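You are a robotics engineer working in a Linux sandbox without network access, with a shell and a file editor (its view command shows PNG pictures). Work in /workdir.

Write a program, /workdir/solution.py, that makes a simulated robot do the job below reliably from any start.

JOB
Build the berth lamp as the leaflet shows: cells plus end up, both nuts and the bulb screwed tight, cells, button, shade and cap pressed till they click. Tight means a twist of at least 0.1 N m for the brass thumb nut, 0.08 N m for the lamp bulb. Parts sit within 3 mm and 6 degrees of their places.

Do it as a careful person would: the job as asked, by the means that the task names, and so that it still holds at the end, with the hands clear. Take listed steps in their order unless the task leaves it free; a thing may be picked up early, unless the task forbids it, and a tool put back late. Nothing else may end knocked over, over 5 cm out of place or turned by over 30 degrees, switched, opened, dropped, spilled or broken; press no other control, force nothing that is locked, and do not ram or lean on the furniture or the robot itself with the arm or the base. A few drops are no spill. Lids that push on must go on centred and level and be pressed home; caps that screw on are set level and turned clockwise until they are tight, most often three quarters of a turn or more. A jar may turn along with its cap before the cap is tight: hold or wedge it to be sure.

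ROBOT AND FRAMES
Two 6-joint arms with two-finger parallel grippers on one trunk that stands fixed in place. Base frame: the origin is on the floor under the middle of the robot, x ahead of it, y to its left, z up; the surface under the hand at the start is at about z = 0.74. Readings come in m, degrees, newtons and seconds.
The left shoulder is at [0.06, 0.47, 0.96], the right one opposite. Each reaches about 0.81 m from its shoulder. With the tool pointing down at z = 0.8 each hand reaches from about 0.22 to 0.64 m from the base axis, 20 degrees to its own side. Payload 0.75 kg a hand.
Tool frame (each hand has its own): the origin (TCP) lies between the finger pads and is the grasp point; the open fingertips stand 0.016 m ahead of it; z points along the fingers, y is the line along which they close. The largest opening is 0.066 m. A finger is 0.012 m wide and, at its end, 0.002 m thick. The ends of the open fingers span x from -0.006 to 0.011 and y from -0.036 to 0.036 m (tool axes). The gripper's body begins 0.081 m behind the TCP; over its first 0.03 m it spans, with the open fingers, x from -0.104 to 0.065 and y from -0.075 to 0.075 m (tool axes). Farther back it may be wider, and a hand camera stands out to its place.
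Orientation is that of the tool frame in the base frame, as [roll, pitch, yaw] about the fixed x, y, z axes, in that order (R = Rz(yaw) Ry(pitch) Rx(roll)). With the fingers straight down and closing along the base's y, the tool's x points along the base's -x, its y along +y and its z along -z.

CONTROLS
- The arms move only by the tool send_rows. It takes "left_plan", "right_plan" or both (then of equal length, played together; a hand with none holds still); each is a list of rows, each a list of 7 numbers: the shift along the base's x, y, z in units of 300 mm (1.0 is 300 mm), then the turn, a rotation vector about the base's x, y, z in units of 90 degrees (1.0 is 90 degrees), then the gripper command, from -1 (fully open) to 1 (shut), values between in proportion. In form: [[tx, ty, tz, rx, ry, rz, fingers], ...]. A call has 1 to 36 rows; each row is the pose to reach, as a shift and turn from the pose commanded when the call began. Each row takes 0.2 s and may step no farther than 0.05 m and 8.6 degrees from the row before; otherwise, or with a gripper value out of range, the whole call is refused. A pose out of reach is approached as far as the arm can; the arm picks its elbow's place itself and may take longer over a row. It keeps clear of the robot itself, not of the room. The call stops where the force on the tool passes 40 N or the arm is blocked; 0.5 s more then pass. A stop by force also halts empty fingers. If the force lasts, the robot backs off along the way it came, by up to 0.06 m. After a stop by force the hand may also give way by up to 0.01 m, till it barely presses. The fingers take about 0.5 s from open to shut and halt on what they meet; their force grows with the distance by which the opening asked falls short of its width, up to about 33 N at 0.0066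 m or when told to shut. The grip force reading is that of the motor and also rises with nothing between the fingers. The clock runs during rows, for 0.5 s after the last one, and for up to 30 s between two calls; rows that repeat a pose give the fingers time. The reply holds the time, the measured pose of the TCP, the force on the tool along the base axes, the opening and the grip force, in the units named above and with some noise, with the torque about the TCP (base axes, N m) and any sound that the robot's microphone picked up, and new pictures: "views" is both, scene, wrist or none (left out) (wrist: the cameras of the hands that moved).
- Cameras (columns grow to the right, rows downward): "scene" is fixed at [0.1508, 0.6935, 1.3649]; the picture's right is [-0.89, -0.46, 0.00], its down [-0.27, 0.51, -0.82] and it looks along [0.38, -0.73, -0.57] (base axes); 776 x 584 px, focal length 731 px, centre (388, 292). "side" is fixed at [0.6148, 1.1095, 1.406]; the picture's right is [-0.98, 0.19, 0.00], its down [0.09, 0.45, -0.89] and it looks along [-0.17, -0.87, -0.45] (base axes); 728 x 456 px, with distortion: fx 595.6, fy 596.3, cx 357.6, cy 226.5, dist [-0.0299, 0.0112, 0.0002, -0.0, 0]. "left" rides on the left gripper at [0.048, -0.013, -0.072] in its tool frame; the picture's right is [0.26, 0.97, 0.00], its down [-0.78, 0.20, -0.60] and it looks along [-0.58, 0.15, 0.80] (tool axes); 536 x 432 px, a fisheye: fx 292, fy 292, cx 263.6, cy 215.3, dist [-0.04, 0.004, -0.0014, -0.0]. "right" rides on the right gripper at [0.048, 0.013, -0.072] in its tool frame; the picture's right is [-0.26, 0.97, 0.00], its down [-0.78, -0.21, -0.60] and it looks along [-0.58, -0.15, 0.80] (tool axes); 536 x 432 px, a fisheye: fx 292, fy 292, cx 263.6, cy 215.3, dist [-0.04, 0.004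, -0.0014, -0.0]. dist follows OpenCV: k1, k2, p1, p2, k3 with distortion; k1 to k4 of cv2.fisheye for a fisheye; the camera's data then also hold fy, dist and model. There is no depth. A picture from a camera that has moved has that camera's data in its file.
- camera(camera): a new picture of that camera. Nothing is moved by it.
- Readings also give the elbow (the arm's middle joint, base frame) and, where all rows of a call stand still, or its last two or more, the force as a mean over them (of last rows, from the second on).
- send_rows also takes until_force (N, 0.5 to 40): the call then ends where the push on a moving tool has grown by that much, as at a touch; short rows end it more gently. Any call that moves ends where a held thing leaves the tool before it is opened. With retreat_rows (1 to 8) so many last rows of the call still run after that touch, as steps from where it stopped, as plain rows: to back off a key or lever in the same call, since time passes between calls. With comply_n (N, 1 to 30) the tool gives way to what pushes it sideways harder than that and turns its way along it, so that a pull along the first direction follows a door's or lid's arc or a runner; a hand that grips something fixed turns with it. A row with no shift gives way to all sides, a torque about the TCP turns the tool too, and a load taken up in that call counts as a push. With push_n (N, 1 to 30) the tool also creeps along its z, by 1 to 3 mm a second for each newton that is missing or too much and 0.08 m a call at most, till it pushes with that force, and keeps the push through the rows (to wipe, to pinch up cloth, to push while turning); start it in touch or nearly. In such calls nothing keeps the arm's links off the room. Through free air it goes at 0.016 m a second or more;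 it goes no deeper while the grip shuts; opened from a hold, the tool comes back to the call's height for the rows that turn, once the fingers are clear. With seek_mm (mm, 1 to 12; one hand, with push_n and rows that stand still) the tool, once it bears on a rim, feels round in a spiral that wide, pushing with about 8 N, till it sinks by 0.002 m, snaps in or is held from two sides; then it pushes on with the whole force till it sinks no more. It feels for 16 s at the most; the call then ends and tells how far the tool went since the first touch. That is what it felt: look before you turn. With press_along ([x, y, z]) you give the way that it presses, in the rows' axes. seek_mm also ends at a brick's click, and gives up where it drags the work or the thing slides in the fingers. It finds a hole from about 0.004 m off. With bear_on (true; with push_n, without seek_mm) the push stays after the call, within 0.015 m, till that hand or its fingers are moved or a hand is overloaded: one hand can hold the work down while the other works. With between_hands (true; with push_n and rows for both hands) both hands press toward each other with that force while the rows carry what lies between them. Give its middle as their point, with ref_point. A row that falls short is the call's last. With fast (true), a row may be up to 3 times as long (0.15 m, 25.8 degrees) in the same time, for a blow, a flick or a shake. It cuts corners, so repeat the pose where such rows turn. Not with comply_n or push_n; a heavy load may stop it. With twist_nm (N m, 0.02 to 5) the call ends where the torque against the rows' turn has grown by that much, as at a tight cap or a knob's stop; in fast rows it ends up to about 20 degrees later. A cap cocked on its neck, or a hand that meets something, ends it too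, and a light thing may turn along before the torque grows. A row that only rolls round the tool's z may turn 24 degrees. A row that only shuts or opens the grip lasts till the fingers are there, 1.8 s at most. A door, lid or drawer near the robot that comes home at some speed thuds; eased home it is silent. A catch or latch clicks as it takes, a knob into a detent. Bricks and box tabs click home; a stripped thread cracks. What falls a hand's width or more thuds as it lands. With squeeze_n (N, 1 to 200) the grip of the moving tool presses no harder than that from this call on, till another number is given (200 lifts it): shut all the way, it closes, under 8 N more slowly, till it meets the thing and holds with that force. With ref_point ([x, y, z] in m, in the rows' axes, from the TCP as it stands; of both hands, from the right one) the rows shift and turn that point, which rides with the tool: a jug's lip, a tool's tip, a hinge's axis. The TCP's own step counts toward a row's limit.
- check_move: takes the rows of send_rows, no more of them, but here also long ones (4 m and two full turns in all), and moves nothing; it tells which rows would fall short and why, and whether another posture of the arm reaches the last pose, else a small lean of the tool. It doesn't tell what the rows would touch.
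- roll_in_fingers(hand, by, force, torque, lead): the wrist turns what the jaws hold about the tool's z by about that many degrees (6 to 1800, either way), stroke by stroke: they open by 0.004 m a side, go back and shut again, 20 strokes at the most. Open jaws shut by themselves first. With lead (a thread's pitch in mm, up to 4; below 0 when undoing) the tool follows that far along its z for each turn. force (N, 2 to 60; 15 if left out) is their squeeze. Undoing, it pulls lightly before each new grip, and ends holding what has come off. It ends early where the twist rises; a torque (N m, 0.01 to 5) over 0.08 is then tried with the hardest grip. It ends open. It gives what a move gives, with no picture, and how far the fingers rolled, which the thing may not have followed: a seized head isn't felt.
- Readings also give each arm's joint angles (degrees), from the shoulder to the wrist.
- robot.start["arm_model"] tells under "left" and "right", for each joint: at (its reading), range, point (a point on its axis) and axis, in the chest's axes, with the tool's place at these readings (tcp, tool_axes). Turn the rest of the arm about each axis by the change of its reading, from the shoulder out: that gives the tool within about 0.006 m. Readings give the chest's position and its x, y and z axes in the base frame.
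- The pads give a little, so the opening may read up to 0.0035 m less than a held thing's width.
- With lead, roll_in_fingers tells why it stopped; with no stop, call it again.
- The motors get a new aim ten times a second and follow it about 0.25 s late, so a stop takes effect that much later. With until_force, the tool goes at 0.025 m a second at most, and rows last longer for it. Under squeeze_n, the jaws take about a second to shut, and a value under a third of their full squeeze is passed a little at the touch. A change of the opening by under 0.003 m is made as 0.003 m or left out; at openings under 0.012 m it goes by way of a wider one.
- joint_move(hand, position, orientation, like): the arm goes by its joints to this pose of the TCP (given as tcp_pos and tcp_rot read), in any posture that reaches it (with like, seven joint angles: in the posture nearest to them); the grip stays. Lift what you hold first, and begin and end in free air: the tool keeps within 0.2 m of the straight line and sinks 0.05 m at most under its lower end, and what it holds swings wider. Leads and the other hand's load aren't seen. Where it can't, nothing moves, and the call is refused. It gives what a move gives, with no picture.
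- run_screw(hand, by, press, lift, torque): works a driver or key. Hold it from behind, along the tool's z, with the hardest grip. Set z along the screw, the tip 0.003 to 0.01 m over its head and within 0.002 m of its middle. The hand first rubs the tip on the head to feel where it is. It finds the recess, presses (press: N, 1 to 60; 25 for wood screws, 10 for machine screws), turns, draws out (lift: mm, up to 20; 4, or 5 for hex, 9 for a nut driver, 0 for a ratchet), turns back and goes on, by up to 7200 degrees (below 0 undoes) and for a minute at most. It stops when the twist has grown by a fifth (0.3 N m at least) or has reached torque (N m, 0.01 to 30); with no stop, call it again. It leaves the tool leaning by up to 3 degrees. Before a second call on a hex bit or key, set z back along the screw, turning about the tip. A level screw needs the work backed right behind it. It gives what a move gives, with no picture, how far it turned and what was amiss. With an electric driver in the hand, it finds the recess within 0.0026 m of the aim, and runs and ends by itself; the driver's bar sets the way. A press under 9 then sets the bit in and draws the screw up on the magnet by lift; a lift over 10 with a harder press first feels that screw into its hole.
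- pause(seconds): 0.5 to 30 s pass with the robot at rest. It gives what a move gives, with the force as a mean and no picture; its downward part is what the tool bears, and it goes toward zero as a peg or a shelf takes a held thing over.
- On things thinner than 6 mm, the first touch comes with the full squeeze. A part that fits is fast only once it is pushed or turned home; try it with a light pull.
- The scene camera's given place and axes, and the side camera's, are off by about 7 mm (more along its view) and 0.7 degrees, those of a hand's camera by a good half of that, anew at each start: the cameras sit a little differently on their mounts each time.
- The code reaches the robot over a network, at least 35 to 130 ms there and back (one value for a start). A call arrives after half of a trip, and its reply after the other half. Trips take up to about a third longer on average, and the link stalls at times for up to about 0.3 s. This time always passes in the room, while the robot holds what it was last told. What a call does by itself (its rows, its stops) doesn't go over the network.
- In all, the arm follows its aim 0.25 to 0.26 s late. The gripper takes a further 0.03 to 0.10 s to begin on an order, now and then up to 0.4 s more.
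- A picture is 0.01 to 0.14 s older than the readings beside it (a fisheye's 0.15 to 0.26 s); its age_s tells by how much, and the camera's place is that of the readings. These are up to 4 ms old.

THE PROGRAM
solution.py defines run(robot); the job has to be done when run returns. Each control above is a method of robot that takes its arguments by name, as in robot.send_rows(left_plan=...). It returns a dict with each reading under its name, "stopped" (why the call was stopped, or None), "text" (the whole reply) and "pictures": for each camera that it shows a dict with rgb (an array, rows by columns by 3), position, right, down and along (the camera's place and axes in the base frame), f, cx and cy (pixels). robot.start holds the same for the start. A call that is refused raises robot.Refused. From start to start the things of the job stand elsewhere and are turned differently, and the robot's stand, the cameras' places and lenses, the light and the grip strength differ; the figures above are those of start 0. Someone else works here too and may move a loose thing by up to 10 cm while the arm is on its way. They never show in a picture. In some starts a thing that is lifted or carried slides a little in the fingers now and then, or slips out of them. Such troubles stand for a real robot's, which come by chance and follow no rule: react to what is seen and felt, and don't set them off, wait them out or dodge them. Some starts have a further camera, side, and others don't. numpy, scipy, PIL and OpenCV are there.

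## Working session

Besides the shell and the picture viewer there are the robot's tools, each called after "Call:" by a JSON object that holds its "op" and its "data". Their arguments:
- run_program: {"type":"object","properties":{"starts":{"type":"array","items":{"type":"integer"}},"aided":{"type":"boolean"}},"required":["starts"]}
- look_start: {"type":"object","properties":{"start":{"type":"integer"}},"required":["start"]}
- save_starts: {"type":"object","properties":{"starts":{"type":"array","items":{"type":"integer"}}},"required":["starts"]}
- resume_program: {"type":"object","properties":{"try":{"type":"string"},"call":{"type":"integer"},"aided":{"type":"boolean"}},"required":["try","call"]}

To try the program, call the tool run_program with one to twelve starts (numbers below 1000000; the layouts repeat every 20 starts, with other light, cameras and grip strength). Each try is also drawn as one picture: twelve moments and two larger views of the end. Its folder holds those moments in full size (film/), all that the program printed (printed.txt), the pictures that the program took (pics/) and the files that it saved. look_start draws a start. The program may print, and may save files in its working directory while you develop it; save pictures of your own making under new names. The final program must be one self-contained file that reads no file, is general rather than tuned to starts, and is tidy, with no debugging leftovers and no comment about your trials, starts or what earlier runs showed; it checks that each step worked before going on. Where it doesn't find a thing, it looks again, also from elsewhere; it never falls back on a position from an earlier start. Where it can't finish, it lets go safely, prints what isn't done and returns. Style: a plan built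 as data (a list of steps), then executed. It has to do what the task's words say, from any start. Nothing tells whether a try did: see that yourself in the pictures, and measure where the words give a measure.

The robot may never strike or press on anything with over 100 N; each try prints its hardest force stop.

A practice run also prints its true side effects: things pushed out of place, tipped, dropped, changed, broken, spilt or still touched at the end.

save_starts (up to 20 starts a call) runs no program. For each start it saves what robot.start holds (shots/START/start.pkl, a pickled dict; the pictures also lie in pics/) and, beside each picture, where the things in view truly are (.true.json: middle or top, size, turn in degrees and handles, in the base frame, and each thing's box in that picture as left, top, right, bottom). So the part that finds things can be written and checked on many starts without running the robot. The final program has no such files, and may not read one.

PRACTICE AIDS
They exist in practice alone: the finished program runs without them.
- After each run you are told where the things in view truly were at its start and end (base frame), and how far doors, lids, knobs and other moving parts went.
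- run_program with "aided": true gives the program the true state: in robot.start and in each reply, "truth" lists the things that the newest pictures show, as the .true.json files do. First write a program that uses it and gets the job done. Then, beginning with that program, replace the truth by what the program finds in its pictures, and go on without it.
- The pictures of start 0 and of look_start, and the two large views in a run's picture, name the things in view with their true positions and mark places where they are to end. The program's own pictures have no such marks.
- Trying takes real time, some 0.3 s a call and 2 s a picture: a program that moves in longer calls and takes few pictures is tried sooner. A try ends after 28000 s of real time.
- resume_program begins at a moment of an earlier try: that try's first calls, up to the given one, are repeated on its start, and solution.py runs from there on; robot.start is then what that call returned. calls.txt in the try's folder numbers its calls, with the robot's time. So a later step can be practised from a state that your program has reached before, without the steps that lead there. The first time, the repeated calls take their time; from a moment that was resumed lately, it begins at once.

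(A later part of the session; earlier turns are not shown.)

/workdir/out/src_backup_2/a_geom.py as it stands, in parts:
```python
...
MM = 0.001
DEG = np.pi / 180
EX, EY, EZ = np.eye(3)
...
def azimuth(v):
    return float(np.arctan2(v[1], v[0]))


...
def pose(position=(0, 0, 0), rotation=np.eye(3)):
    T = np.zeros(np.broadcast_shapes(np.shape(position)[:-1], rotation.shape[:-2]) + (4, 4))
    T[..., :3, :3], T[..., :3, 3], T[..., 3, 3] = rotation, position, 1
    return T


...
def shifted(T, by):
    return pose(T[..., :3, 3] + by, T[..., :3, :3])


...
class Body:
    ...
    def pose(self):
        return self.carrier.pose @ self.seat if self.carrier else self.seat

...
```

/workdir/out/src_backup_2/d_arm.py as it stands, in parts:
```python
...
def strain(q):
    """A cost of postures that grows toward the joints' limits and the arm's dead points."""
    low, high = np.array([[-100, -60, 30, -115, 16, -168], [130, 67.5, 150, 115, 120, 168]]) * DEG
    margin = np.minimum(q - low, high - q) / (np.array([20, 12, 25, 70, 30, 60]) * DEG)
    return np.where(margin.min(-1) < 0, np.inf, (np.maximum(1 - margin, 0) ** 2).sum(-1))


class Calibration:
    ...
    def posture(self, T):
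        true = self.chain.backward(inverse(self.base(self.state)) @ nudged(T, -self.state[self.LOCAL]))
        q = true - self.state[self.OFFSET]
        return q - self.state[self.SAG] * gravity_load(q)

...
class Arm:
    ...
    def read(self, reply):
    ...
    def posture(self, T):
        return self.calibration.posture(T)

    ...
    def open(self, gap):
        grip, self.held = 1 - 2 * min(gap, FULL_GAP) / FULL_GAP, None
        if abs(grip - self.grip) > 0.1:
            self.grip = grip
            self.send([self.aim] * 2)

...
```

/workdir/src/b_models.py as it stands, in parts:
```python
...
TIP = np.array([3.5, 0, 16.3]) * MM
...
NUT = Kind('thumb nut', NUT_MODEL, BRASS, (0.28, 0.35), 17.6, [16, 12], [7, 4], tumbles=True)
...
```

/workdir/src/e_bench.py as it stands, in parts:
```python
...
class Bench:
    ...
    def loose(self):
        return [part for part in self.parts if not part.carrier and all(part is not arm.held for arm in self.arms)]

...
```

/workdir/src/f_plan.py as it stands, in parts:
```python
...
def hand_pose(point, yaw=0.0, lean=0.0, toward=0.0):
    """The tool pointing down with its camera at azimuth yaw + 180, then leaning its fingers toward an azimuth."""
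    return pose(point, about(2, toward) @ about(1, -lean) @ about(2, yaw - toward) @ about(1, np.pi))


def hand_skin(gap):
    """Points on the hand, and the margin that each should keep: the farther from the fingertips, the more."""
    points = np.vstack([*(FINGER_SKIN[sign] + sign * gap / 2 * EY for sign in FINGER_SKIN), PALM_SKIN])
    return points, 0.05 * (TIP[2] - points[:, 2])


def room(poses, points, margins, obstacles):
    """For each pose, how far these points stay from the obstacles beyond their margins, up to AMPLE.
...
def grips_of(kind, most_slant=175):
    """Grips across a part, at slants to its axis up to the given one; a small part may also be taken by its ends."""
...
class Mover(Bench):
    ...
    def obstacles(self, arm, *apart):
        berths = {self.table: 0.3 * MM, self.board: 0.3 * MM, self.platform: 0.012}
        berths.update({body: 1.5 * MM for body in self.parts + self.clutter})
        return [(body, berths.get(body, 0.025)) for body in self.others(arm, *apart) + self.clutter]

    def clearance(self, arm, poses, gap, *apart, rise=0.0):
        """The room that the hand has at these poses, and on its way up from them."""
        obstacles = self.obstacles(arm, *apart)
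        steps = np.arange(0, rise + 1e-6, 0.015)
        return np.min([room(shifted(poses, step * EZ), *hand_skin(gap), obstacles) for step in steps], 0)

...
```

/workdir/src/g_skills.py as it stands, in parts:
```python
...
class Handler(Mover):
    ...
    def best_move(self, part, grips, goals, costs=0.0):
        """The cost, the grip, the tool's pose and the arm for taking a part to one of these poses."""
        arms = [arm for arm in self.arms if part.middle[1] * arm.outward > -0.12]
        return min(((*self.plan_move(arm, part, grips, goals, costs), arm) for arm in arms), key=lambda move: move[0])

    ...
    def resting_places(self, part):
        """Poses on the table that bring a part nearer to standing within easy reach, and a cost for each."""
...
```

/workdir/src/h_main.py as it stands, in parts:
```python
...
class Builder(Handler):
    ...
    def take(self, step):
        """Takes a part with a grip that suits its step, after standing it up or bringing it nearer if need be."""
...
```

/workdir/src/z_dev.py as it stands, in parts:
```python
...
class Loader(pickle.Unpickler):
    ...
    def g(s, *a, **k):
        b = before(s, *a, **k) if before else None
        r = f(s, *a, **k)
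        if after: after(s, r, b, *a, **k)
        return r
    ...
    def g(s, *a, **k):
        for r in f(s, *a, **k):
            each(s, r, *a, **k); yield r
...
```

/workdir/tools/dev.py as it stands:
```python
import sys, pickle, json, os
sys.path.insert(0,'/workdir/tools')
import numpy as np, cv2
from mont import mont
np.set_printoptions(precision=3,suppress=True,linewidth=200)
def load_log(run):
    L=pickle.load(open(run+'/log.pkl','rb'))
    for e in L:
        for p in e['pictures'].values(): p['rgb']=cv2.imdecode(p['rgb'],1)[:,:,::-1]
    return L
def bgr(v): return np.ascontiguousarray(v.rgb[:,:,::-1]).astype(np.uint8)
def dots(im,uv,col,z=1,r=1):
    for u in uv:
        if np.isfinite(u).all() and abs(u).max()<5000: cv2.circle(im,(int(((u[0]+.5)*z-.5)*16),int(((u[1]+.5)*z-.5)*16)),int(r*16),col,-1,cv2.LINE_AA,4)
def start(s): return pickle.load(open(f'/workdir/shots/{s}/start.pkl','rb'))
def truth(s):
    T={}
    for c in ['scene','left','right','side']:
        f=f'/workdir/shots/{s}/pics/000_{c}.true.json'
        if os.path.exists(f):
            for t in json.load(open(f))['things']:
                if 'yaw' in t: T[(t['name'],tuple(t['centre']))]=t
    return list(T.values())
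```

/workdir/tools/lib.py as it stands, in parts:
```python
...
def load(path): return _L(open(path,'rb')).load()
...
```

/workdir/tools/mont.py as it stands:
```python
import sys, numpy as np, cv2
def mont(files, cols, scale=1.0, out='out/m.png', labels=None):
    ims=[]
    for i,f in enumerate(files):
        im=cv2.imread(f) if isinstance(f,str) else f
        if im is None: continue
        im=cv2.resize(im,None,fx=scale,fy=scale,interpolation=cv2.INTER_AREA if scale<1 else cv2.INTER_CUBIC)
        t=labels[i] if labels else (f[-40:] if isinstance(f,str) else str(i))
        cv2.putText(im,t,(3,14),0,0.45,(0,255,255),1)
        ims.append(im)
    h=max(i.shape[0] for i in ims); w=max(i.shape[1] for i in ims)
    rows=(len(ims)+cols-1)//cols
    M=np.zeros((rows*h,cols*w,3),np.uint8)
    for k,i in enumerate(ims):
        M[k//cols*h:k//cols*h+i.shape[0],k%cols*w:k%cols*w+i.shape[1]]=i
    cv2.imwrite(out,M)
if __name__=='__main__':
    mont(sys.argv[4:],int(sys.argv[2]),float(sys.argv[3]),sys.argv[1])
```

Call:
{"op": "run_program", "data": {"starts": [55,59,48,50,52,45], "aided": false}}

```text
start 55: the program ran to its end; ended at 1930 s after 1121 calls; force stops 0; side effects: none; picture: runs/027_start55/film.png
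truly, at the start (base frame, m): contact plate middle [0.643, 0.14, 0.76], turned -78.0 degrees; green cell middle [0.52, 0.268, 0.759], turned -2.0 degrees; green cell middle [0.523, 0.14, 0.78], turned -90.0 degrees; green cell middle [0.438, -0.011, 0.747], turned 16.0 degrees; brass thumb nut middle [0.539, 0.212, 0.761], turned -33.0 degrees; brass thumb nut middle [0.61, 0.228, 0.761], turned -83.0 degrees; lamp bulb middle [0.625, -0.301, 0.765], turned -72.0 degrees; dimmer button middle [0.529, -0.366, 0.748], turned 23.0 degrees; lamp shade middle [0.66, -0.185, 0.815], turned 178.0 degrees; shade cap middle [0.444, -0.101, 0.75], turned -93.0 degrees; lamp foot middle [0.583, -0.02, 0.789], turned -90.0 degrees; lamp parts board middle [0.603, -0.02, 0.753], turned -90.0 degrees
truly, at the end (base frame, m): contact plate middle [0.335, 0.016, 0.808], turned -98.0 degrees; green cell middle [0.31, 0.02, 0.773], turned 4.0 degrees; green cell middle [0.361, 0.014, 0.773], turned 125.0 degrees; green cell middle [0.336, 0.017, 0.774], turned 90.0 degrees; brass thumb nut middle [0.341, 0.057, 0.814], turned 179.0 degrees; brass thumb nut middle [0.331, -0.023, 0.814], turned 165.0 degrees; lamp bulb middle [0.335, 0.016, 0.831], turned 68.0 degrees; dimmer button middle [0.259, 0.027, 0.766], turned -135.0 degrees; lamp shade middle [0.336, 0.017, 0.821], turned 155.0 degrees; shade cap middle [0.336, 0.017, 0.885], turned -41.0 degrees
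[92] While bringing the foot within reach: the lamp foot did not come along.
[117] While bringing the foot within reach: the lamp foot did not come along.
[149 327s] foot [337.9   21.54 740.04] []
[187 390s] far cell 8.0
[248 503s] middle cell 8.0
[320 631s] near cell 8.0
[355 681s] contact plate 58.8
[593 1055s]    twist 0.27
[596 1060s] left nut 61.6
[845 1452s]    twist 0.22
[848 1456s] right nut 61.6
[983 1687s]    twist 0.24
[986 1692s] bulb 4.8
[1018 1752s] button 17.5
[1083 1862s] shade 18.0
[1120 1923s] cap 116.0
The lamp is built.

start 59: the program ran to its end; ended at 1124 s after 623 calls; force stops 0; side effects: none; picture: runs/027_start59/film.png
truly, at the start (base frame, m): contact plate middle [0.593, 0.19, 0.76], turned -78.0 degrees; green cell middle [0.479, 0.311, 0.759], turned -99.0 degrees; green cell middle [0.45, 0.284, 0.759], turned 5.0 degrees; green cell middle [0.384, 0.212, 0.747], turned -83.0 degrees; brass thumb nut middle [0.525, 0.351, 0.749], turned -175.0 degrees; brass thumb nut middle [0.738, 0.313, 0.749], turned -15.0 degrees; lamp bulb middle [0.462, -0.319, 0.752], turned -43.0 degrees; dimmer button middle [0.409, -0.285, 0.748], turned 162.0 degrees; lamp shade middle [0.621, -0.128, 0.815], turned 100.0 degrees; shade cap middle [0.388, -0.053, 0.75], turned 162.0 degrees; lamp foot middle [0.533, 0.03, 0.789], turned -90.0 degrees; lamp parts board middle [0.553, 0.03, 0.753], turned -90.0 degrees
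truly, at the end (base frame, m): contact plate middle [0.322, 0.024, 0.808], turned -90.0 degrees; green cell middle [0.296, 0.024, 0.773], turned 82.0 degrees; green cell middle [0.322, 0.024, 0.773], turned 53.0 degrees; green cell middle [0.348, 0.024, 0.773], turned 62.0 degrees; brass thumb nut middle [0.322, 0.064, 0.814], turned -118.0 degrees; brass thumb nut middle [0.738, 0.313, 0.749], turned -15.0 degrees; lamp bulb middle [0.462, -0.319, 0.752], turned -43.0 degrees; dimmer button middle [0.409, -0.285, 0.748], turned 162.0 degrees; lamp shade middle [0.621, -0.128, 0.815], turned 100.0 degrees; shade cap middle [0.381, -0.068, 0.75], turned 167.0 degrees
[84 212s] foot [334.27  17.8  739.99] []
[142 315s] far cell 8.0
[220 443s] middle cell 8.0
[281 553s] near cell 8.0
[322 612s] contact plate 58.8
[358] While fitting the left nut: the thumb nut slipped out of the fingers.
[578 1042s]    twist 0.22
[581 1047s] left nut 61.6
[584] While fitting the right nut: there is no room to take the thumb nut.
[588] While fitting the right nut: there is no room to take the thumb nut.
[592] While fitting the right nut: there is no room to take the thumb nut.
[596] While fitting the right nut: there is no room to take the thumb nut.
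[600] While fitting the right nut: there is no room to take the thumb nut.
[604] While fitting the right nut: there is no room to take the thumb nut.
[608] While fitting the right nut: there is no room to take the thumb nut.
[612] While fitting the right nut: there is no room to take the thumb nut.
[616] While fitting the right nut: there is no room to take the thumb nut.
[620] While fitting the right nut: there is no room to take the thumb nut.
Not done: fitting the right nut, fitting the bulb, fitting the button, fitting the shade, fitting the cap.

start 48: the program ran to its end; ended at 1744 s after 1029 calls; force stops 0; side effects: none; picture: runs/027_start48/film.png
truly, at the start (base frame, m): contact plate middle [0.593, 0.14, 0.76], turned -78.0 degrees; green cell middle [0.492, 0.303, 0.747], turned -96.0 degrees; green cell middle [0.405, 0.114, 0.753], turned 143.0 degrees; green cell middle [0.383, 0.008, 0.747], turned -137.0 degrees; brass thumb nut middle [0.411, 0.282, 0.752], turned 156.0 degrees; brass thumb nut middle [0.563, 0.244, 0.761], turned -97.0 degrees; lamp bulb middle [0.4, -0.14, 0.752], turned -161.0 degrees; dimmer button middle [0.504, -0.354, 0.748], turned 77.0 degrees; lamp shade middle [0.604, -0.192, 0.815], turned 8.0 degrees; shade cap middle [0.433, -0.194, 0.762], turned 87.0 degrees; lamp foot middle [0.533, -0.02, 0.789], turned -90.0 degrees; lamp parts board middle [0.553, -0.02, 0.753], turned -90.0 degrees
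truly, at the end (base frame, m): contact plate middle [0.327, 0.017, 0.808], turned -95.0 degrees; green cell middle [0.301, 0.02, 0.774], turned -123.0 degrees; green cell middle [0.353, 0.016, 0.773], turned 33.0 degrees; green cell middle [0.327, 0.018, 0.773], turned -59.0 degrees; brass thumb nut middle [0.33, 0.058, 0.814], turned -134.0 degrees; brass thumb nut middle [0.323, -0.022, 0.814], turned 128.0 degrees; lamp bulb middle [0.327, 0.017, 0.831], turned -110.0 degrees; dimmer button middle [0.25, 0.024, 0.766], turned -108.0 degrees; lamp shade middle [0.327, 0.018, 0.821], turned -25.0 degrees; shade cap middle [0.327, 0.018, 0.885], turned 143.0 degrees; red tape gun middle [0.457, 0.719, 0.769], turned 10.0 degrees; red t-shirt middle [0.676, 0.437, 0.784], its own corners (two of the hem, then the upper outer ends) [[0.77, 0.446, 0.743], [0.666, 0.418, 0.742], [0.757, 0.566, 0.752], [0.745, 0.378, 0.741]], the middle of its top edge [0.566, 0.47, 0.745], 12% lying open
[37] While bringing the foot within reach: the cell is no longer where it was.
[97 246s] foot [334.86  21.7  740.  ] []
[155 349s] far cell 8.0
[212 443s] middle cell 8.0
[266 534s] near cell 8.0
[306 588s] contact plate 58.8
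[541 963s]    twist 0.23
[544 968s] left nut 61.6
[786 1341s]    twist 0.22
[789 1346s] right nut 61.6
[909 1540s]    twist 0.25
[912 1544s] bulb 4.8
[951 1611s] button 17.5
[993 1679s] shade 18.0
[1028 1738s] cap 116.0
The lamp is built.

start 50: the program ran to its end; ended at 1824 s after 1043 calls; force stops 0; side effects: none; picture: runs/027_start50/film.png
truly, at the start (base frame, m): contact plate middle [0.593, 0.09, 0.76], turned -78.0 degrees; green cell middle [0.519, 0.184, 0.759], turned -38.0 degrees; green cell middle [0.473, 0.09, 0.78], turned -90.0 degrees; green cell middle [0.451, 0.052, 0.759], turned 7.0 degrees; brass thumb nut middle [0.481, 0.167, 0.761], turned -107.0 degrees; brass thumb nut middle [0.677, 0.177, 0.761], turned -62.0 degrees; lamp bulb middle [0.488, -0.257, 0.765], turned -109.0 degrees; dimmer button middle [0.399, -0.304, 0.748], turned -26.0 degrees; lamp shade middle [0.609, -0.25, 0.815], turned -113.0 degrees; shade cap middle [0.4, -0.166, 0.75], turned 118.0 degrees; lamp foot middle [0.533, -0.07, 0.789], turned -90.0 degrees; lamp parts board middle [0.553, -0.07, 0.753], turned -90.0 degrees
truly, at the end (base frame, m): contact plate middle [0.327, 0.018, 0.808], turned -91.0 degrees; green cell middle [0.301, 0.019, 0.773], turned 58.0 degrees; green cell middle [0.353, 0.018, 0.773], turned -139.0 degrees; green cell middle [0.327, 0.018, 0.773], turned -176.0 degrees; brass thumb nut middle [0.328, 0.058, 0.814], turned -161.0 degrees; brass thumb nut middle [0.327, -0.022, 0.814], turned 125.0 degrees; lamp bulb middle [0.327, 0.018, 0.831], turned -79.0 degrees; dimmer button middle [0.25, 0.019, 0.766], turned 108.0 degrees; lamp shade middle [0.327, 0.018, 0.821], turned -110.0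 degrees; shade cap middle [0.327, 0.018, 0.885], turned 27.0 degrees; red tape gun middle [0.457, 0.669, 0.769], turned 10.0 degrees
[95 228s] foot [330.46  14.95 739.99] []
[129 289s] far cell 8.0
[187 389s] middle cell 8.0
[243 491s] near cell 8.0
[275 538s] contact plate 58.8
[518 927s]    twist 0.20
[521 931s] left nut 61.6
[769 1354s]    twist 0.22
[772 1358s] right nut 61.6
[919 1605s]    twist 0.26
[922 1610s] bulb 4.8
[971 1688s] button 17.5
[1009 1755s] shade 18.0
[1042 1818s] cap 116.0
The lamp is built.

start 52: the program ran to its end; ended at 1771 s after 1063 calls; force stops 0; side effects: none; picture: runs/027_start52/film.png
truly, at the start (base frame, m): contact plate middle [0.593, 0.19, 0.76], turned -78.0 degrees; green cell middle [0.444, 0.284, 0.759], turned -32.0 degrees; green cell middle [0.473, 0.19, 0.78], turned -90.0 degrees; green cell middle [0.482, 0.114, 0.759], turned 15.0 degrees; brass thumb nut middle [0.457, 0.362, 0.749], turned -170.0 degrees; brass thumb nut middle [0.614, 0.32, 0.761], turned 175.0 degrees; lamp bulb middle [0.571, -0.238, 0.764], turned -52.0 degrees; dimmer button middle [0.512, -0.122, 0.76], turned 162.0 degrees; lamp shade middle [0.598, -0.12, 0.815], turned -90.0 degrees; shade cap middle [0.399, -0.088, 0.75], turned -88.0 degrees; lamp foot middle [0.533, 0.03, 0.789], turned -90.0 degrees; lamp parts board middle [0.553, 0.03, 0.753], turned -90.0 degrees
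truly, at the end (base frame, m): contact plate middle [0.314, 0.01, 0.808], turned -92.0 degrees; green cell middle [0.287, 0.012, 0.773], turned 97.0 degrees; green cell middle [0.339, 0.01, 0.773], turned -95.0 degrees; green cell middle [0.313, 0.011, 0.773], turned 75.0 degrees; brass thumb nut middle [0.314, 0.051, 0.814], turned 128.0 degrees; brass thumb nut middle [0.312, -0.029, 0.814], turned 130.0 degrees; lamp bulb middle [0.314, 0.01, 0.831], turned 79.0 degrees; dimmer button middle [0.236, 0.013, 0.766], turned -170.0 degrees; lamp shade middle [0.313, 0.011, 0.821], turned -137.0 degrees; shade cap middle [0.313, 0.011, 0.885], turned 91.0 degrees
[77 156s] foot [335.52   6.74 740.01] []
[120 221s] far cell 8.0
[177 318s] middle cell 8.0
[240 428s] near cell 8.0
[270 472s] contact plate 58.8
[486 810s]    twist 0.20
[489 815s] left nut 61.6
[732 1194s]    twist 0.23
[735 1199s] right nut 61.6
[878 1442s]    twist 0.26
[881 1447s] bulb 4.8
[940 1553s] button 17.5
[1030 1703s] shade 18.0
[1062 1764s] cap 116.0
The lamp is built.

start 45: the program ran to its end; ended at 1692 s after 995 calls; force stops 0; side effects: none; picture: runs/027_start45/film.png
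truly, at the start (base frame, m): contact plate middle [0.593, 0.19, 0.76], turned -78.0 degrees; green cell middle [0.503, 0.271, 0.759], turned -66.0 degrees; green cell middle [0.473, 0.19, 0.78], turned -90.0 degrees; green cell middle [0.382, 0.078, 0.747], turned -105.0 degrees; brass thumb nut middle [0.456, 0.345, 0.752], turned 110.0 degrees; brass thumb nut middle [0.66, 0.328, 0.761], turned -45.0 degrees; lamp bulb middle [0.618, -0.347, 0.753], turned -55.0 degrees; dimmer button middle [0.391, -0.08, 0.748], turned -28.0 degrees; lamp shade middle [0.58, -0.149, 0.815], turned -104.0 degrees; shade cap middle [0.457, -0.24, 0.762], turned -34.0 degrees; red tape gun middle [0.457, 0.769, 0.769], turned 10.0 degrees; brown carton right bottom flap middle [0.348, 0.985, 0.744], turned to -0.0 degrees (shut 90.0, open 0.0); lamp foot middle [0.533, 0.03, 0.789], turned -90.0 degrees; brown carton back bottom flap middle [0.344, 1.02, 0.751], turned to 0.0 degrees (shut 90.0, open 0.0); brown carton right wall middle [0.433, 0.985, 0.744], turned to 2.0 degrees (shut 90.0, open 0.0); lamp parts board middle [0.553, 0.03, 0.753], turned -90.0 degrees
truly, at the end (base frame, m): contact plate middle [0.326, 0.022, 0.808], turned -94.0 degrees; green cell middle [0.3, 0.025, 0.773], turned 109.0 degrees; green cell middle [0.326, 0.023, 0.773], turned 9.0 degrees; green cell middle [0.352, 0.021, 0.773], turned -141.0 degrees; brass thumb nut middle [0.329, 0.063, 0.814], turned -114.0 degrees; brass thumb nut middle [0.323, -0.017, 0.814], turned -40.0 degrees; lamp bulb middle [0.326, 0.022, 0.831], turned 10.0 degrees; dimmer button middle [0.249, 0.028, 0.766], turned -128.0 degrees; lamp shade middle [0.326, 0.023, 0.821], turned -139.0 degrees; shade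 cap middle [0.326, 0.023, 0.885], turned -69.0 degrees
truly, parts that move: brown carton right bottom flap turns from 90 (shut) to 0 (open) degrees: -0 at the start, -0 to -0 on the way, -0 at the end; brown carton back bottom flap turns from 90 (shut) to 0 (open) degrees: 0 at the start, 0 to 0 on the way, 0 at the end; brown carton right wall turns from 90 (shut) to 0 (open) degrees: 2 at the start, 2 to 2 on the way, 2 at the end; brown carton back wall turns from 90 (shut) to 0 (open) degrees: 178 at the start, 178 to 178 on the way, 178 at the end
[82 180s] foot [337.02  22.67 740.02] []
[117 234s] far cell 8.0
[155 295s] middle cell 8.0
[222 408s] near cell 8.0
[252 451s] contact plate 58.8
[446 753s]    twist 0.21
[449 758s] left nut 61.6
[658 1098s]    twist 0.19
[661 1103s] right nut 61.6
[810 1360s]    twist 0.24
[813 1364s] bulb 4.8
[908 1539s] button 17.5
[944 1601s] shade 18.0
[994 1686s] cap 116.0
The lamp is built.
```

```bash
cd /workdir; export OPENBLAS_NUM_THREADS=1; tail -14 runs/027_start59/detail.txt | cut -c1-200; echo; n=$(grep -n "CHECKPOINT foot" runs/027_start55/detail.txt | cut -d: -f1); sed -n "14,${n}p" runs/027_start55/detail.txt | cut -c1-210 | tail -48
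```

```text
[612 1099s] stage thumb nut
[612 1099s] plan thumb nut [750.73 308.57 748.9 ] tilt 90 left cost 85.2 lean 46
[612 1099s] FAILED there is no room to take the thumb nut
[616 1106s]    look left share 0.82 board 143/174 lamp 0/0 corr [ 0.08 -0.01 -0.03 -0.01 -0.02  0.  ] foot [334.55  19.51 740.08] -0.1
[616 1106s] inspect thumb nut True [750.4  308.98 748.93] tilt 90 moved [-0.34  0.41  0.03]
[616 1106s] stage thumb nut
[616 1106s] plan thumb nut [750.4  308.98 748.93] tilt 90 left cost 84.5 lean 46
[616 1106s] FAILED there is no room to take the thumb nut
[620 1112s]    look left share 0.84 board 147/175 lamp 0/0 corr [-0.08 -0.   -0.02 -0.01 -0.   -0.01] foot [334.55  19.51 740.08] -0.1
[620 1112s] inspect thumb nut True [750.74 308.52 748.91] tilt 90 moved [ 0.34 -0.45 -0.02]
[620 1112s] stage thumb nut
[620 1112s] plan thumb nut [750.74 308.52 748.91] tilt 90 left cost 84.9 lean 46
[620 1112s] FAILED there is no room to take the thumb nut
[623 1124s] cpu 68.865308979

[54 163s] survey [ 343.49 -431.39  752.02] missing ['button']
[56 170s]    look right share 0.73 board 245/327 lamp 418/582 corr [-0.22 -0.04 -0.15  0.04  0.19 -0.08] foot [587.34 -10.63 751.74] 0.6
[56 170s] inspect lamp foot True [589.11 -11.15 788.09] tilt 3 moved [0.26 0.01 0.01]
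[56 170s] lamp place [333.  23. 740.]
[58 174s]    look right share 0.68 board 305/349 lamp 160/330 corr [-0.01 -0.51  0.99 -0.13 -0.17 -0.11] foot [587.26 -10.8  751.68] 0.6
[58 174s] inspect cell True [428.76  -1.49 746.7 ] tilt 90 moved [-1.82  1.83  0.04]
[58 174s] stage cell
[58 174s] plan cell [428.76  -1.49 746.7 ] tilt 90 right cost 10.7 lean 15
[61 184s]    look right share 0.46 board 57/115 lamp 260/570 corr [ 0.37 -0.21  0.57  0.05 -0.03 -0.03] foot [587.15 -10.73 751.64] 0.6
[61 184s]    confirm True [ 0.69  0.23 -0.04  0.08  0.02 -0.03]
[64 189s]    aim True tries 1 [-0.66 -0.07  0.   -0.07  0.03  0.07]
[65 191s]    landed [-0.64  1.08 -0.09]
[66 192s] shut on cell right tcp [429.8   -0.48 759.82] F [5.6 7.2 0.9] gap 49.0 {}
[68 195s]    look right share 0.49 board 41/76 lamp 247/510 corr [ 0.03  0.01  0.09  0.02 -0.01  0.01] foot [587.11 -10.77 751.63] 0.6
[68 195s]    load 0.5 share 0.91 [143.] moved [-0.89  0.26 -0.58 -0.05  0.25 -0.02]
[68 195s] set down cell
[70 201s]    look right share 0.53 board 55/104 lamp 0/0 corr [-0.66 -0.41 -0.2  -0.06  0.06 -0.05] foot [587.11 -10.77 751.63] 0.6
[70 201s]    load 0.5 share 0.85 [134.] moved [ 0.06 -0.03  0.13 -0.15  0.    0.16]
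[72 204s]    aim True tries 1 [-0.18  0.11  0.   -0.04 -0.    0.04]
[73 205s]    landed [1.52 1.09 2.7 ]
[79 215s]    look right share 0.54 board 43/154 lamp 351/581 corr [ 0.14 -0.63  0.15  0.09 -0.01 -0.03] foot [587.11 -10.51 751.64] 0.5
[81 218s]    look right share 0.50 board 31/84 lamp 337/655 corr [ 0.12 -0.01  0.25  0.05  0.07  0.05] foot [587.   -10.56 751.63] 0.3
[83 221s]    aim True tries 0 [-0.43  0.15  0.   -0.33  0.11  0.17]
[84 222s]    landed [-0.23  0.33  1.28]
[85 223s] shut on lamp foot right tcp [550.82 -13.87 791.54] F [3.3 4.7 0.2] gap 21.1 {}
[92 234s]    look right share 0.82 board 141/194 lamp 538/635 corr [-0.54 -0.21 -0.02 -0.05 -0.09 -0.11] foot [576.91  -0.64 752.  ] 0.5
[92 234s] FAILED the lamp foot did not come along
[98 242s]    look right share 0.82 board 182/238 lamp 484/575 corr [ 0.07 -0.29  0.63 -0.04 -0.06  0.02] foot [576.13  -0.6  751.97] 0.5
[98 242s] inspect lamp foot True [576.14  -0.61 788.37] tilt 0 moved [-0.78  0.04 -0.03]
[98 242s] lamp place [333.  23. 740.]
[101 247s]    look right share 0.79 board 68/157 lamp 519/582 corr [-0.4  -0.37  0.14 -0.02 -0.14 -0.04] foot [576.39  -0.35 751.98] 0.5
[103 249s]    look right share 0.87 board 71/93 lamp 578/654 corr [ 0.17 -0.09 -0.05  0.   -0.02 -0.07] foot [576.48  -0.34 752.  ] 0.5
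[106 254s]    aim True tries 1 [-0.06 -0.44  0.   -0.35  0.25 -0.06]
[107 256s]    landed [ 0.63 -0.21  1.51]
[108 257s] shut on lamp foot right tcp [539.3   -3.63 790.76] F [-0.8  0.3  0. ] gap 21.4 {}
[117 270s]    look right share 0.84 board 272/327 lamp 535/634 corr [-0.29 -0.13 -0.14 -0.06 -0.07  0.  ] foot [531.83  16.34 752.01] 3.9
[117 270s] FAILED the lamp foot did not come along
[123 286s]    look left share 0.77 board 211/329 lamp 485/580 corr [-1.26  0.01  0.58  0.12 -0.1  -0.01] foot [532.1   16.41 752.01] 4.7
[123 286s] inspect lamp foot True [532.11  16.41 788.41] tilt 0 moved [ 0.28  0.07 -0.  ]
[123 286s] lamp place [333.  23. 740.]
[126 292s]    look left share 0.77 board 195/295 lamp 448/539 corr [-0.91 -0.02  0.54 -0.11 -0.42  0.37] foot [531.9   16.33 751.99] 4.5
[128 294s]    look left share 0.77 board 167/203 lamp 464/621 corr [-0.02 -0.09 -0.06  0.04 -0.12  0.04] foot [531.87  16.36 752.02] 4.0
[130 298s]    aim True tries 0 [-1.    0.19 -0.    0.24  0.18 -0.13]
[131 299s]    landed [-1.2  -0.31  0.94]
[132 300s] shut on lamp foot left tcp [507.53  15.88 790.1 ] F [ 3.9 -6.6 -0.4] gap 21.1 {}
[149 327s]    look left share 0.82 board 72/116 lamp 375/427 corr [-0.19  0.3  -2.4   0.12 -0.25  0.02] foot [337.9   21.54 740.04] -1.2
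[149 327s] foot [337.9   21.54 740.04] []
[149 327s] CHECKPOINT foot
```

```bash
cd /workdir; export OPENBLAS_NUM_THREADS=1; python - <<'EOF'
exec(open('/workdir/tools/lib.py').read())
b=load('runs/027_start59/state_581.pkl')
print('board',b.board.place/MM,[ (c.place-b.board.place)/MM for c in b.clutter],[azimuth(c.pose[:3,0])/DEG for c in b.clutter])
p=[p for p in b.loose() if p.kind is NUT][0]; print(p.middle/MM,p.pose[:3,2])
goals,costs=b.resting_places(p); c,g,take,arm=b.best_move(p,grips_of(NUT,175),goals,costs)
print(c,take[:3,:3].T,arm.posture(take)/DEG,strain(arm.posture(take)))
for body,berth in b.obstacles(arm,p):
    r=np.min([room(shifted(take[None],s*EZ),*hand_skin(g.opening),[(body,berth)]) for s in (0,.015,.03)],0)
    if r.min()<.015: print(getattr(getattr(body,'kind',None),'name',None),body.place/MM,berth,(r/MM).round(1))
EOF
```

```text
board [565.01  25.46 751.97] [array([-0.  , -0.  ,  0.03]), array([166.99, -23.21, -11.93])] [0.08645565877286397, -3.0049553522605317]
[752.13 308.52 748.72] [0.21 0.98 0.  ]
89.22960757297203 [[ 0.09  0.99  0.12]
 [ 0.69 -0.15  0.71]
 [ 0.72  0.02 -0.7 ]] [ 17.8   62.33  58.14 -43.68  19.78 -44.47] 1.087763603971552
None [565.01  25.46 752.  ] 0.0003 [-5.7]
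parts board [565.01  25.46 751.97] 0.0003 [0.]
```

```bash
cd /workdir; export OPENBLAS_NUM_THREADS=1; python - <<'EOF'
exec(open('/workdir/tools/lib.py').read())
b=load('runs/027_start59/state_581.pkl'); arm=b.arms[0]
p=[p for p in b.loose() if p.kind is NUT][0]
print({k:v for k,v in start(0)['arm_model']['left'].items() if k=='range'})
for far in (0,.03):
  for skew in (-30,-15,0,15,30):
    for lean in (25,30,35,40,45,50,55):
        a=azimuth(p.pose[:3,2])-np.pi/2+skew*DEG; row=[]
        for yaw in (a,a+np.pi):
            T=hand_pose(p.middle+far*EX,yaw,lean*DEG,a)@pose(3.5*MM*EZ-TIP); q=arm.posture(T)
            row.append('q %s strain %5.2f up %5.2f room %4.1f'%((q/DEG).round(),strain(q),strain(arm.posture(shifted(T,.04*EZ))),b.clearance(arm,T[None],34*MM,p,rise=.03)[0]/MM))
        print(far,skew,lean,*row)
EOF
```

```text
{'range': [[-175.0, 175.0], [-104.0, 70.0], [0.0, 0.0], [2.0, 178.0], [-175.0, 175.0], [-105.0, 126.0], [-175.0, 175.0]]}
0 -30 25 q [ 10.  81.  11.  12.  67. -34.] strain   inf up   inf room  3.0 q [ 10.  81.  11.  13.  67. 146.] strain   inf up   inf room  3.2
0 -30 30 q [  9.  81.  11.  16.  63. -37.] strain   inf up   inf room  2.7 q [  9.  79.  17.  17.  60. 142.] strain   inf up   inf room -2.6
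0 -30 35 q [  8.  73.  30.  23.  50. -44.] strain   inf up   inf room  2.5 q [  8.  71.  35.  25.  47. 134.] strain   inf up  1.65 room -8.9
0 -30 40 q [  7.  69.  41.  32.  41. -54.] strain   inf up  0.84 room  2.3 q [  7.  68.  43.  34.  40. 124.] strain   inf up  0.72 room -14.6
0 -30 45 q [  7.  67.  47.  43.  36. -65.] strain  1.12 up  0.44 room -7.8 q [  6.  66.  49.  45.  35. 113.] strain  1.03 up  0.39 room -21.6
0 -30 50 q [  6.  66.  52.  57.  33. -78.] strain  1.00 up  0.38 room -20.8 q [  6.  66.  54.  59.  32. 100.] strain  1.00 up  0.38 room -27.8
0 -30 55 q [  5.  66.  56.  71.  32. -92.] strain  1.11 up  0.48 room -28.4 q [ 5. 66. 57. 73. 31. 85.] strain  1.14 up  0.50 room -32.8
0 -15 25 q [ 12.  81.  11.   6.  64. -16.] strain   inf up   inf room  3.0 q [ 12.  81.  11.   6.  64. 164.] strain   inf up   inf room  3.2
0 -15 30 q [ 11.  72.  29.   9.  50. -19.] strain   inf up   inf room  2.7 q [ 11.  70.  35.  10.  46. 160.] strain   inf up  2.11 room  3.0
0 -15 35 q [ 11.  67.  42.  14.  38. -25.] strain  1.27 up  0.63 room  2.5 q [ 11.  66.  46.  15.  36. 154.] strain  1.58 up  1.04 room  2.8
0 -15 40 q [ 10.  64.  51.  22.  29. -33.] strain  0.89 up  0.36 room  2.3 q [ 10.  63.  53.  23.  27. 146.] strain  1.23 up  0.81 room  2.7
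0 -15 45 q [ 10.  62.  57.  35.  21. -46.] strain  1.02 up  0.57 room  2.2 q [ 10.  62.  59.  38.  20. 131.] strain  1.19 up  0.85 room  2.6
0 -15 50 q [ 10.  62.  62.  58.  16. -69.] strain  1.28 up  0.88 room  0.7 q [  9.  61.  63.  62.  16. 107.] strain   inf up  0.96 room -10.2
0 -15 55 q [  9.  61.  65.  88.  15. -99.] strain   inf up   inf room -2.4 q [ 9. 62. 66. 93. 15. 76.] strain   inf up   inf room -14.8
0 0 25 q [14. 81. 11. -2. 63.  3.] strain   inf up   inf room  3.0 q [  14.   77.   19.   -2.   59. -177.] strain   inf up   inf room  3.2
0 0 30 q [14. 70. 33. -3. 46.  3.] strain   inf up  1.57 room  2.7 q [  14.   68.   38.   -3.   43. -177.] strain   inf up   inf room  3.0
0 0 35 q [14. 66. 45. -3. 34.  4.] strain  1.03 up  0.45 room  2.5 q [  14.   64.   49.   -3.   32. -176.] strain   inf up   inf room  2.8
0 0 40 q [14. 63. 53. -3. 24.  4.] strain  0.93 up  0.44 room  2.3 q [  14.   62.   56.   -3.   22. -176.] strain   inf up   inf room  2.7
0 0 45 q [14. 61. 60. -4. 14.  5.] strain   inf up  0.89 room  2.2 q [  14.   61.   61.   -4.   13. -175.] strain   inf up   inf room -8.4
0 0 50 q [14. 60. 64. -8.  5.  9.] strain   inf up   inf room  2.1 q [  14.   60.   66.  -11.    4. -169.] strain   inf up   inf room -10.2
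0 0 55 q [  14.   60.   68. -170.    3.  171.] strain   inf up   inf room -4.0 q [  14.   60.   69. -174.    4.   -6.] strain   inf up   inf room -14.8
0 15 25 q [ 16.  81.  11. -10.  64.  22.] strain   inf up   inf room  3.0 q [  16.   81.   11.  -10.   64. -158.] strain   inf up   inf room  3.2
0 15 30 q [ 17.  73.  28. -14.  50.  26.] strain   inf up   inf room  2.7 q [  17.   70.   34.  -14.   47. -153.] strain   inf up  2.03 room  3.0
0 15 35 q [ 17.  67.  42. -19.  39.  31.] strain  1.33 up  0.68 room  2.5 q [  17.   66.   45.  -20.   37. -147.] strain  1.46 up  0.91 room  2.8
0 15 40 q [ 17.  64.  50. -27.  29.  40.] strain  0.89 up  0.36 room  2.3 q [  18.   64.   53.  -29.   28. -139.] strain  1.09 up  0.65 room  2.7
0 15 45 q [ 18.  63.  56. -41.  22.  53.] strain  0.99 up  0.53 room  2.2 q [  18.   62.   58.  -43.   21. -124.] strain  1.08 up  0.71 room -8.5
0 15 50 q [ 18.  62.  61. -62.  17.  75.] strain  1.25 up  0.82 room  2.1 q [  19.   62.   63.  -66.   17. -101.] strain  1.30 up  0.88 room -10.7
0 15 55 q [ 19.  62.  65. -90.  16. 103.] strain  1.66 up  1.21 room -4.0 q [ 19.  62.  66. -94.  16. -73.] strain  1.74 up  1.28 room -14.8
0 30 25 q [ 18.  81.  11. -17.  68.  40.] strain   inf up   inf room  3.0 q [  18.   81.   11.  -17.   68. -139.] strain   inf up   inf room  3.2
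0 30 30 q [ 19.  81.  11. -21.  63.  43.] strain   inf up   inf room  2.7 q [  19.   82.   11.  -21.   63. -137.] strain   inf up   inf room  3.0
0 30 35 q [ 20.  74.  28. -28.  51.  50.] strain   inf up   inf room  2.5 q [  20.   72.   33.  -29.   49. -128.] strain   inf up  1.78 room  2.8
0 30 40 q [ 21.  70.  39. -37.  43.  59.] strain   inf up  0.97 room  2.3 q [  21.   69.   42.  -38.   41. -119.] strain   inf up  0.77 room  2.7
0 30 45 q [ 21.  68.  46. -48.  37.  70.] strain   inf up  0.50 room  2.2 q [  22.   67.   48.  -49.   36. -108.] strain  1.11 up  0.42 room -8.5
0 30 50 q [ 22.  67.  51. -60.  34.  83.] strain  1.08 up  0.40 room  2.1 q [ 22.  66.  52. -62.  34. -95.] strain  1.06 up  0.40 room -10.7
0 30 55 q [ 23.  66.  55. -74.  33.  96.] strain  1.17 up  0.50 room -4.0 q [ 23.  66.  56. -76.  33. -81.] strain  1.21 up  0.53 room -14.8
0.03 -30 25 q [ 10.  81.  11.  13.  68. -34.] strain   inf up   inf room  3.0 q [  9.  81.  11.  13.  67. 145.] strain   inf up   inf room  3.2
0.03 -30 30 q [  9.  81.  11.  16.  63. -37.] strain   inf up   inf room  2.7 q [  8.  82.  11.  17.  63. 143.] strain   inf up   inf room -2.5
0.03 -30 35 q [  8.  82.  11.  21.  59. -40.] strain   inf up   inf room  2.5 q [  8.  83.  11.  21.  59. 140.] strain   inf up   inf room -8.9
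0.03 -30 40 q [  7.  83.  11.  25.  55. -44.] strain   inf up   inf room  2.3 q [  7.  84.  11.  26.  54. 136.] strain   inf up   inf room -14.6
0.03 -30 45 q [  6.  83.  15.  32.  49. -49.] strain   inf up   inf room -7.8 q [  6.  79.  24.  35.  45. 126.] strain   inf up   inf room -21.6
0.03 -30 50 q [  6.  76.  31.  45.  40. -63.] strain   inf up   inf room -20.8 q [  5.  75.  34.  47.  38. 114.] strain   inf up   inf room -27.8
0.03 -30 55 q [  5.  74.  37.  58.  36. -76.] strain   inf up   inf room -33.2 q [  5.  74.  39.  60.  35. 101.] strain   inf up   inf room -37.7
0.03 -15 25 q [ 11.  81.  11.   6.  64. -16.] strain   inf up   inf room  3.0 q [ 11.  81.  11.   6.  64. 163.] strain   inf up   inf room  3.2
0.03 -15 30 q [ 11.  81.  11.   8.  59. -18.] strain   inf up   inf room  2.7 q [ 11.  82.  11.   8.  59. 162.] strain   inf up   inf room  3.0
0.03 -15 35 q [ 10.  82.  11.  10.  53. -20.] strain   inf up   inf room  2.5 q [ 10.  83.  11.  11.  53. 160.] strain   inf up   inf room  2.8
0.03 -15 40 q [ 10.  75.  27.  16.  40. -26.] strain   inf up   inf room  2.3 q [ 10.  73.  33.  17.  37. 152.] strain   inf up   inf room  2.7
0.03 -15 45 q [ 10.  71.  39.  25.  29. -35.] strain   inf up  1.29 room  2.2 q [  9.  70.  42.  27.  27. 142.] strain   inf up  1.47 room  2.6
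0.03 -15 50 q [  9.  69.  46.  40.  22. -50.] strain   inf up  1.08 room  2.1 q [  9.  68.  49.  43.  20. 126.] strain   inf up  1.19 room -10.2
0.03 -15 55 q [  9.  68.  52.  63.  17. -74.] strain   inf up  1.21 room -1.6 q [  9.  68.  53.  68.  17. 102.] strain   inf up  1.25 room -14.8
0.03 0 25 q [13. 81. 11. -2. 63.  2.] strain   inf up   inf room  3.0 q [  13.   81.   11.   -2.   63. -178.] strain   inf up   inf room  3.2
0.03 0 30 q [13. 81. 11. -2. 57.  3.] strain   inf up   inf room  2.7 q [  13.   82.   11.   -2.   57. -177.] strain   inf up   inf room  3.0
0.03 0 35 q [13. 82. 11. -2. 51.  3.] strain   inf up   inf room  2.5 q [  13.   77.   22.   -2.   45. -177.] strain   inf up   inf room  2.8
0.03 0 40 q [13. 72. 33. -2. 34.  3.] strain   inf up   inf room  2.3 q [  13.   71.   38.   -2.   31. -177.] strain   inf up   inf room  2.7
0.03 0 45 q [13. 69. 44. -2. 23.  3.] strain   inf up  1.10 room  2.2 q [  13.   68.   46.   -2.   21. -177.] strain   inf up   inf room -8.5
0.03 0 50 q [13. 67. 50. -2. 13.  3.] strain   inf up   inf room  2.1 q [  13.   66.   52.   -2.   11. -177.] strain   inf up   inf room -10.2
0.03 0 55 q [13. 66. 55. -3.  3.  4.] strain   inf up   inf room -4.0 q [  13.   66.   57.   -4.    2. -175.] strain   inf up   inf room -14.8
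0.03 15 25 q [ 15.  81.  11. -10.  64.  21.] strain   inf up   inf room  3.0 q [  15.   81.   11.  -10.   64. -158.] strain   inf up   inf room  3.2
0.03 15 30 q [ 16.  81.  11. -12.  59.  23.] strain   inf up   inf room  2.7 q [  16.   82.   11.  -12.   59. -157.] strain   inf up   inf room  3.0
0.03 15 35 q [ 16.  82.  11. -15.  53.  25.] strain   inf up   inf room  2.5 q [  16.   83.   11.  -15.   53. -155.] strain   inf up   inf room  2.8
0.03 15 40 q [ 17.  76.  27. -20.  40.  31.] strain   inf up   inf room  2.3 q [  17.   73.   33.  -22.   37. -147.] strain   inf up   inf room  2.7
0.03 15 45 q [ 17.  71.  39. -30.  29.  40.] strain   inf up  1.30 room  2.2 q [  17.   70.   42.  -32.   28. -137.] strain   inf up  1.38 room -8.5
0.03 15 50 q [ 18.  69.  46. -44.  22.  55.] strain   inf up  1.07 room  2.1 q [  18.   68.   48.  -47.   21. -122.] strain   inf up  1.13 room -10.7
0.03 15 55 q [ 18.  68.  51. -67.  17.  78.] strain   inf up  1.23 room -4.0 q [ 18.  68.  53. -72.  17. -97.] strain   inf up  1.27 room -14.8
0.03 30 25 q [ 17.  81.  11. -17.  68.  39.] strain   inf up   inf room  3.0 q [  17.   81.   11.  -17.   68. -140.] strain   inf up   inf room  3.2
0.03 30 30 q [ 18.  81.  11. -21.  63.  42.] strain   inf up   inf room  2.7 q [  18.   82.   11.  -21.   63. -138.] strain   inf up   inf room  3.0
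0.03 30 35 q [ 19.  82.  11. -25.  59.  45.] strain   inf up   inf room  2.5 q [  19.   83.   11.  -25.   59. -135.] strain   inf up   inf room  2.8
0.03 30 40 q [ 20.  83.  11. -30.  55.  49.] strain   inf up   inf room  2.3 q [  20.   84.   11.  -30.   54. -131.] strain   inf up   inf room  2.7
0.03 30 45 q [ 20.  85.  11. -35.  51.  53.] strain   inf up   inf room  2.2 q [  21.   79.   23.  -39.   46. -122.] strain   inf up   inf room -8.5
0.03 30 50 q [ 21.  76.  30. -49.  40.  68.] strain   inf up   inf room  2.1 q [  21.   76.   33.  -51.   39. -109.] strain   inf up   inf room -10.7
0.03 30 55 q [ 22.  75.  37. -62.  36.  81.] strain   inf up   inf room -4.0 q [ 22.  74.  39. -64.  35. -97.] strain   inf up   inf room -14.8
```

```bash
cd /workdir; export OPENBLAS_NUM_THREADS=1; sed -n "1,14p" runs/027_start55/detail.txt | cut -c1-220; grep -n "survey" runs/027_start55/detail.txt | tail -n 9 | cut -c1-120; python - <<'EOF'
exec(open('/workdir/tools/lib.py').read())
L={e['n']:e for e in pickle.load(open('runs/027_start55/log.pkl','rb'))}
for side,ns in (('right',range(84,92)),('right',range(107,116)),('left',range(131,147))):
    for n in ns: e=L[n]; print(n,e['call'],np.array(e[side+'_tcp_pos'])/MM,e[side+'_tcp_rot'],e[side+'_contact_force'],e[side+'_finger_gap'],e.get('heard'))
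    print()
EOF
```

```text
[15 22s]    look left share 0.80 board 403/503 lamp 0/0 corr [ 9.55  7.73  6.9   3.56  1.12 -0.93]
[15 22s] survey [513.49 168.61 752.  ] missing ['shade cap', 'lamp shade', 'lamp bulb', 'cell', 'button']
[18 38s]    look right share 0.76 board 386/490 lamp 235/331 corr [-9.62  9.98 -1.15  2.32  1.04 -2.16] foot [587.01 -11.18 751.84] 1.6
[18 38s] survey [ 513.49 -191.39  752.  ] missing ['lamp bulb', 'cell', 'button']
[21 50s]    look left share 0.69 board 202/291 lamp 237/345 corr [-10.86   0.79  -2.39  -0.3   -1.67   1.27] foot [586.45 -10.89 751.8 ] 1.4
[21 50s] survey [423.49  38.61 752.  ] missing ['lamp bulb', 'button']
[24 62s]    look right share 0.73 board 215/278 lamp 244/355 corr [-0.04 -0.06  0.14 -0.09 -0.31 -0.18] foot [586.41 -10.99 751.8 ] 1.3
[24 62s] survey [423.49 -61.39 752.01] missing ['lamp bulb', 'button']
[27 72s]    look left share 0.68 board 211/327 lamp 98/129 corr [-0.73  1.04 -2.67  0.19 -0.06 -0.11] foot [586.49 -10.91 751.8 ] 1.3
[27 72s] survey [493.49 318.61 752.01] missing ['lamp bulb', 'button']
[30 80s]    look right share 0.81 board 214/259 lamp 104/135 corr [-0.53 -0.34 -0.74 -0.03 -0.03  0.02] foot [586.54 -10.92 751.8 ] 1.3
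[30 80s] survey [ 493.49 -341.39  752.01] missing ['button']
[33 91s]    look left share 0.70 board 169/242 lamp 32/45 corr [-0.26  0.42 -0.22  0.03 -0.04 -0.1 ] foot [586.66 -10.95 751.8 ] 1.3
[33 91s] survey [673.49 238.61 752.01] missing ['button']
12:[30 80s] survey [ 493.49 -341.39  752.01] missing ['button']
14:[33 91s] survey [673.49 238.61 752.01] missing ['button']
16:[36 104s] survey [ 673.49 -261.39  752.01] missing ['button']
18:[39 114s] survey [343.49 208.61 752.01] missing ['button']
20:[42 121s] survey [ 343.49 -231.39  752.01] missing ['button']
22:[45 130s] survey [653.49  28.61 752.01] missing ['button']
24:[48 145s] survey [653.49 -51.39 752.02] missing ['button']
26:[51 156s] survey [343.49 408.61 752.02] missing ['button']
28:[54 163s] survey [ 343.49 -431.39  752.02] missing ['button']
84 send_rows [559.2 -17.4 793.2] [169.4, 39.7, 178.9] [3.4, 4.2, 0.1] 0.0309 None
85 send_rows [559.3 -17.4 793.2] [169.4, 39.8, 178.9] [3.3, 4.7, 0.2] 0.0211 None
86 send_rows [533.4  -6.7 795.3] [169.2, 42.5, 179.0] [0.2, -1.2, -0.8] 0.0 None
87 send_rows [533.4  -6.7 795.4] [169.2, 42.5, 179.0] [-1.2, -1.7, 0.0] 0.0 None
88 send_rows [533.4  -6.7 795.4] [169.2, 42.5, 179.0] [0.0, -1.3, -0.5] 0.0099 None
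89 send_rows [525.8 -10.  797. ] [169.8, 42.3, 179.5] [2.7, 4.5, -1.7] 0.0099 None
90 send_rows [524.9 -11.2 814.5] [170.4, 42.0, 179.9] [1.5, 2.7, -2.4] 0.0099 None
91 send_rows [524.1 -13.6 848. ] [171.1, 41.8, -179.8] [1.3, 0.4, -1.1] 0.0099 None

107 send_rows [548.2  -6.6 792.5] [170.8, 42.3, -179.2] [-1.2, -0.9, 2.5] 0.0309 None
108 send_rows [548.2  -6.4 792.7] [170.5, 42.3, -179.6] [-0.8, 0.3, 0.0] 0.0214 None
109 send_rows [530.5  -4.6 793.4] [170.2, 43.0, 179.9] [10.1, 9.0, -4.3] 0.0211 None
110 send_rows [513.   -1.4 793.7] [170.2, 42.9, -179.6] [9.9, 8.3, -4.3] 0.0211 None
111 send_rows [486.7   9.4 795.1] [168.7, 42.6, 179.5] [0.1, -1.0, -0.5] 0.0 None
112 send_rows [486.8   9.4 795.2] [168.7, 42.6, 179.5] [-0.4, -0.5, 0.2] 0.0 None
113 send_rows [486.8   9.4 795.2] [168.7, 42.6, 179.5] [0.4, -0.5, 1.0] 0.0099 None
114 send_rows [478.8   5.8 799.2] [168.9, 42.2, 179.4] [1.2, 2.0, -1.7] 0.0099 None
115 send_rows [479.    4.6 819.7] [169.1, 42.1, 179.3] [0.2, -0.8, -1.5] 0.0099 None

131 send_rows [520.3  20.1 785.7] [-172.3, 38.7, -170.8] [2.9, -2.5, -0.7] 0.0306 None
132 send_rows [520.3  20.1 785.7] [-172.3, 38.8, -170.8] [3.9, -6.6, -0.4] 0.0211 None
133 send_rows [502.9  21.3 786.4] [-172.8, 39.8, -175.6] [11.2, -10.8, -3.4] 0.0207 None
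134 send_rows [483.3  21.3 786.1] [-173.6, 38.4, -176.1] [11.0, -10.4, -2.6] 0.0211 None
135 send_rows [465.5  20.4 786.8] [-173.9, 35.0, -176.5] [10.0, -9.5, -3.7] 0.0207 None
136 send_rows [444.4  19.3 784.3] [-174.5, 31.1, -177.1] [9.6, -9.3, -3.0] 0.0207 None
137 send_rows [429.6  17.9 783.4] [-174.4, 28.3, -177.1] [10.4, -7.0, 0.4] 0.0207 None
138 send_rows [413.   15.5 782.6] [-174.8, 25.3, -177.3] [9.2, -6.5, 0.4] 0.0207 None
139 send_rows [395.   13.5 782.3] [-175.0, 21.8, -177.3] [9.5, -5.3, 0.2] 0.0207 None
140 send_rows [371.1  11.1 777.1] [-175.9, 18.1, -178.1] [8.4, -8.4, 0.6] 0.0207 None
141 send_rows [351.3  12.4 777.2] [-176.4, 14.0, -178.1] [8.8, -6.9, -0.3] 0.0207 None
142 send_rows [331.9  14.5 777.6] [-176.7, 10.1, -178.3] [7.7, -8.0, 0.7] 0.0207 None
143 send_rows [321.5  17.6 777.5] [-176.9, 9.3, -178.0] [8.3, -8.7, 0.4] 0.0207 None
144 send_rows [321.   17.7 777.5] [-176.9, 9.2, -178.0] [-2.0, 5.4, -0.1] 0.0207 None
145 send_rows [321.   17.8 777.6] [-177.0, 9.2, -178.0] [-2.7, 5.1, -0.3] 0.0306 None
146 send_rows [317.4  19.2 784.9] [-177.3, 8.6, -178.3] [-1.6, 1.5, -3.3] 0.0306 None
```

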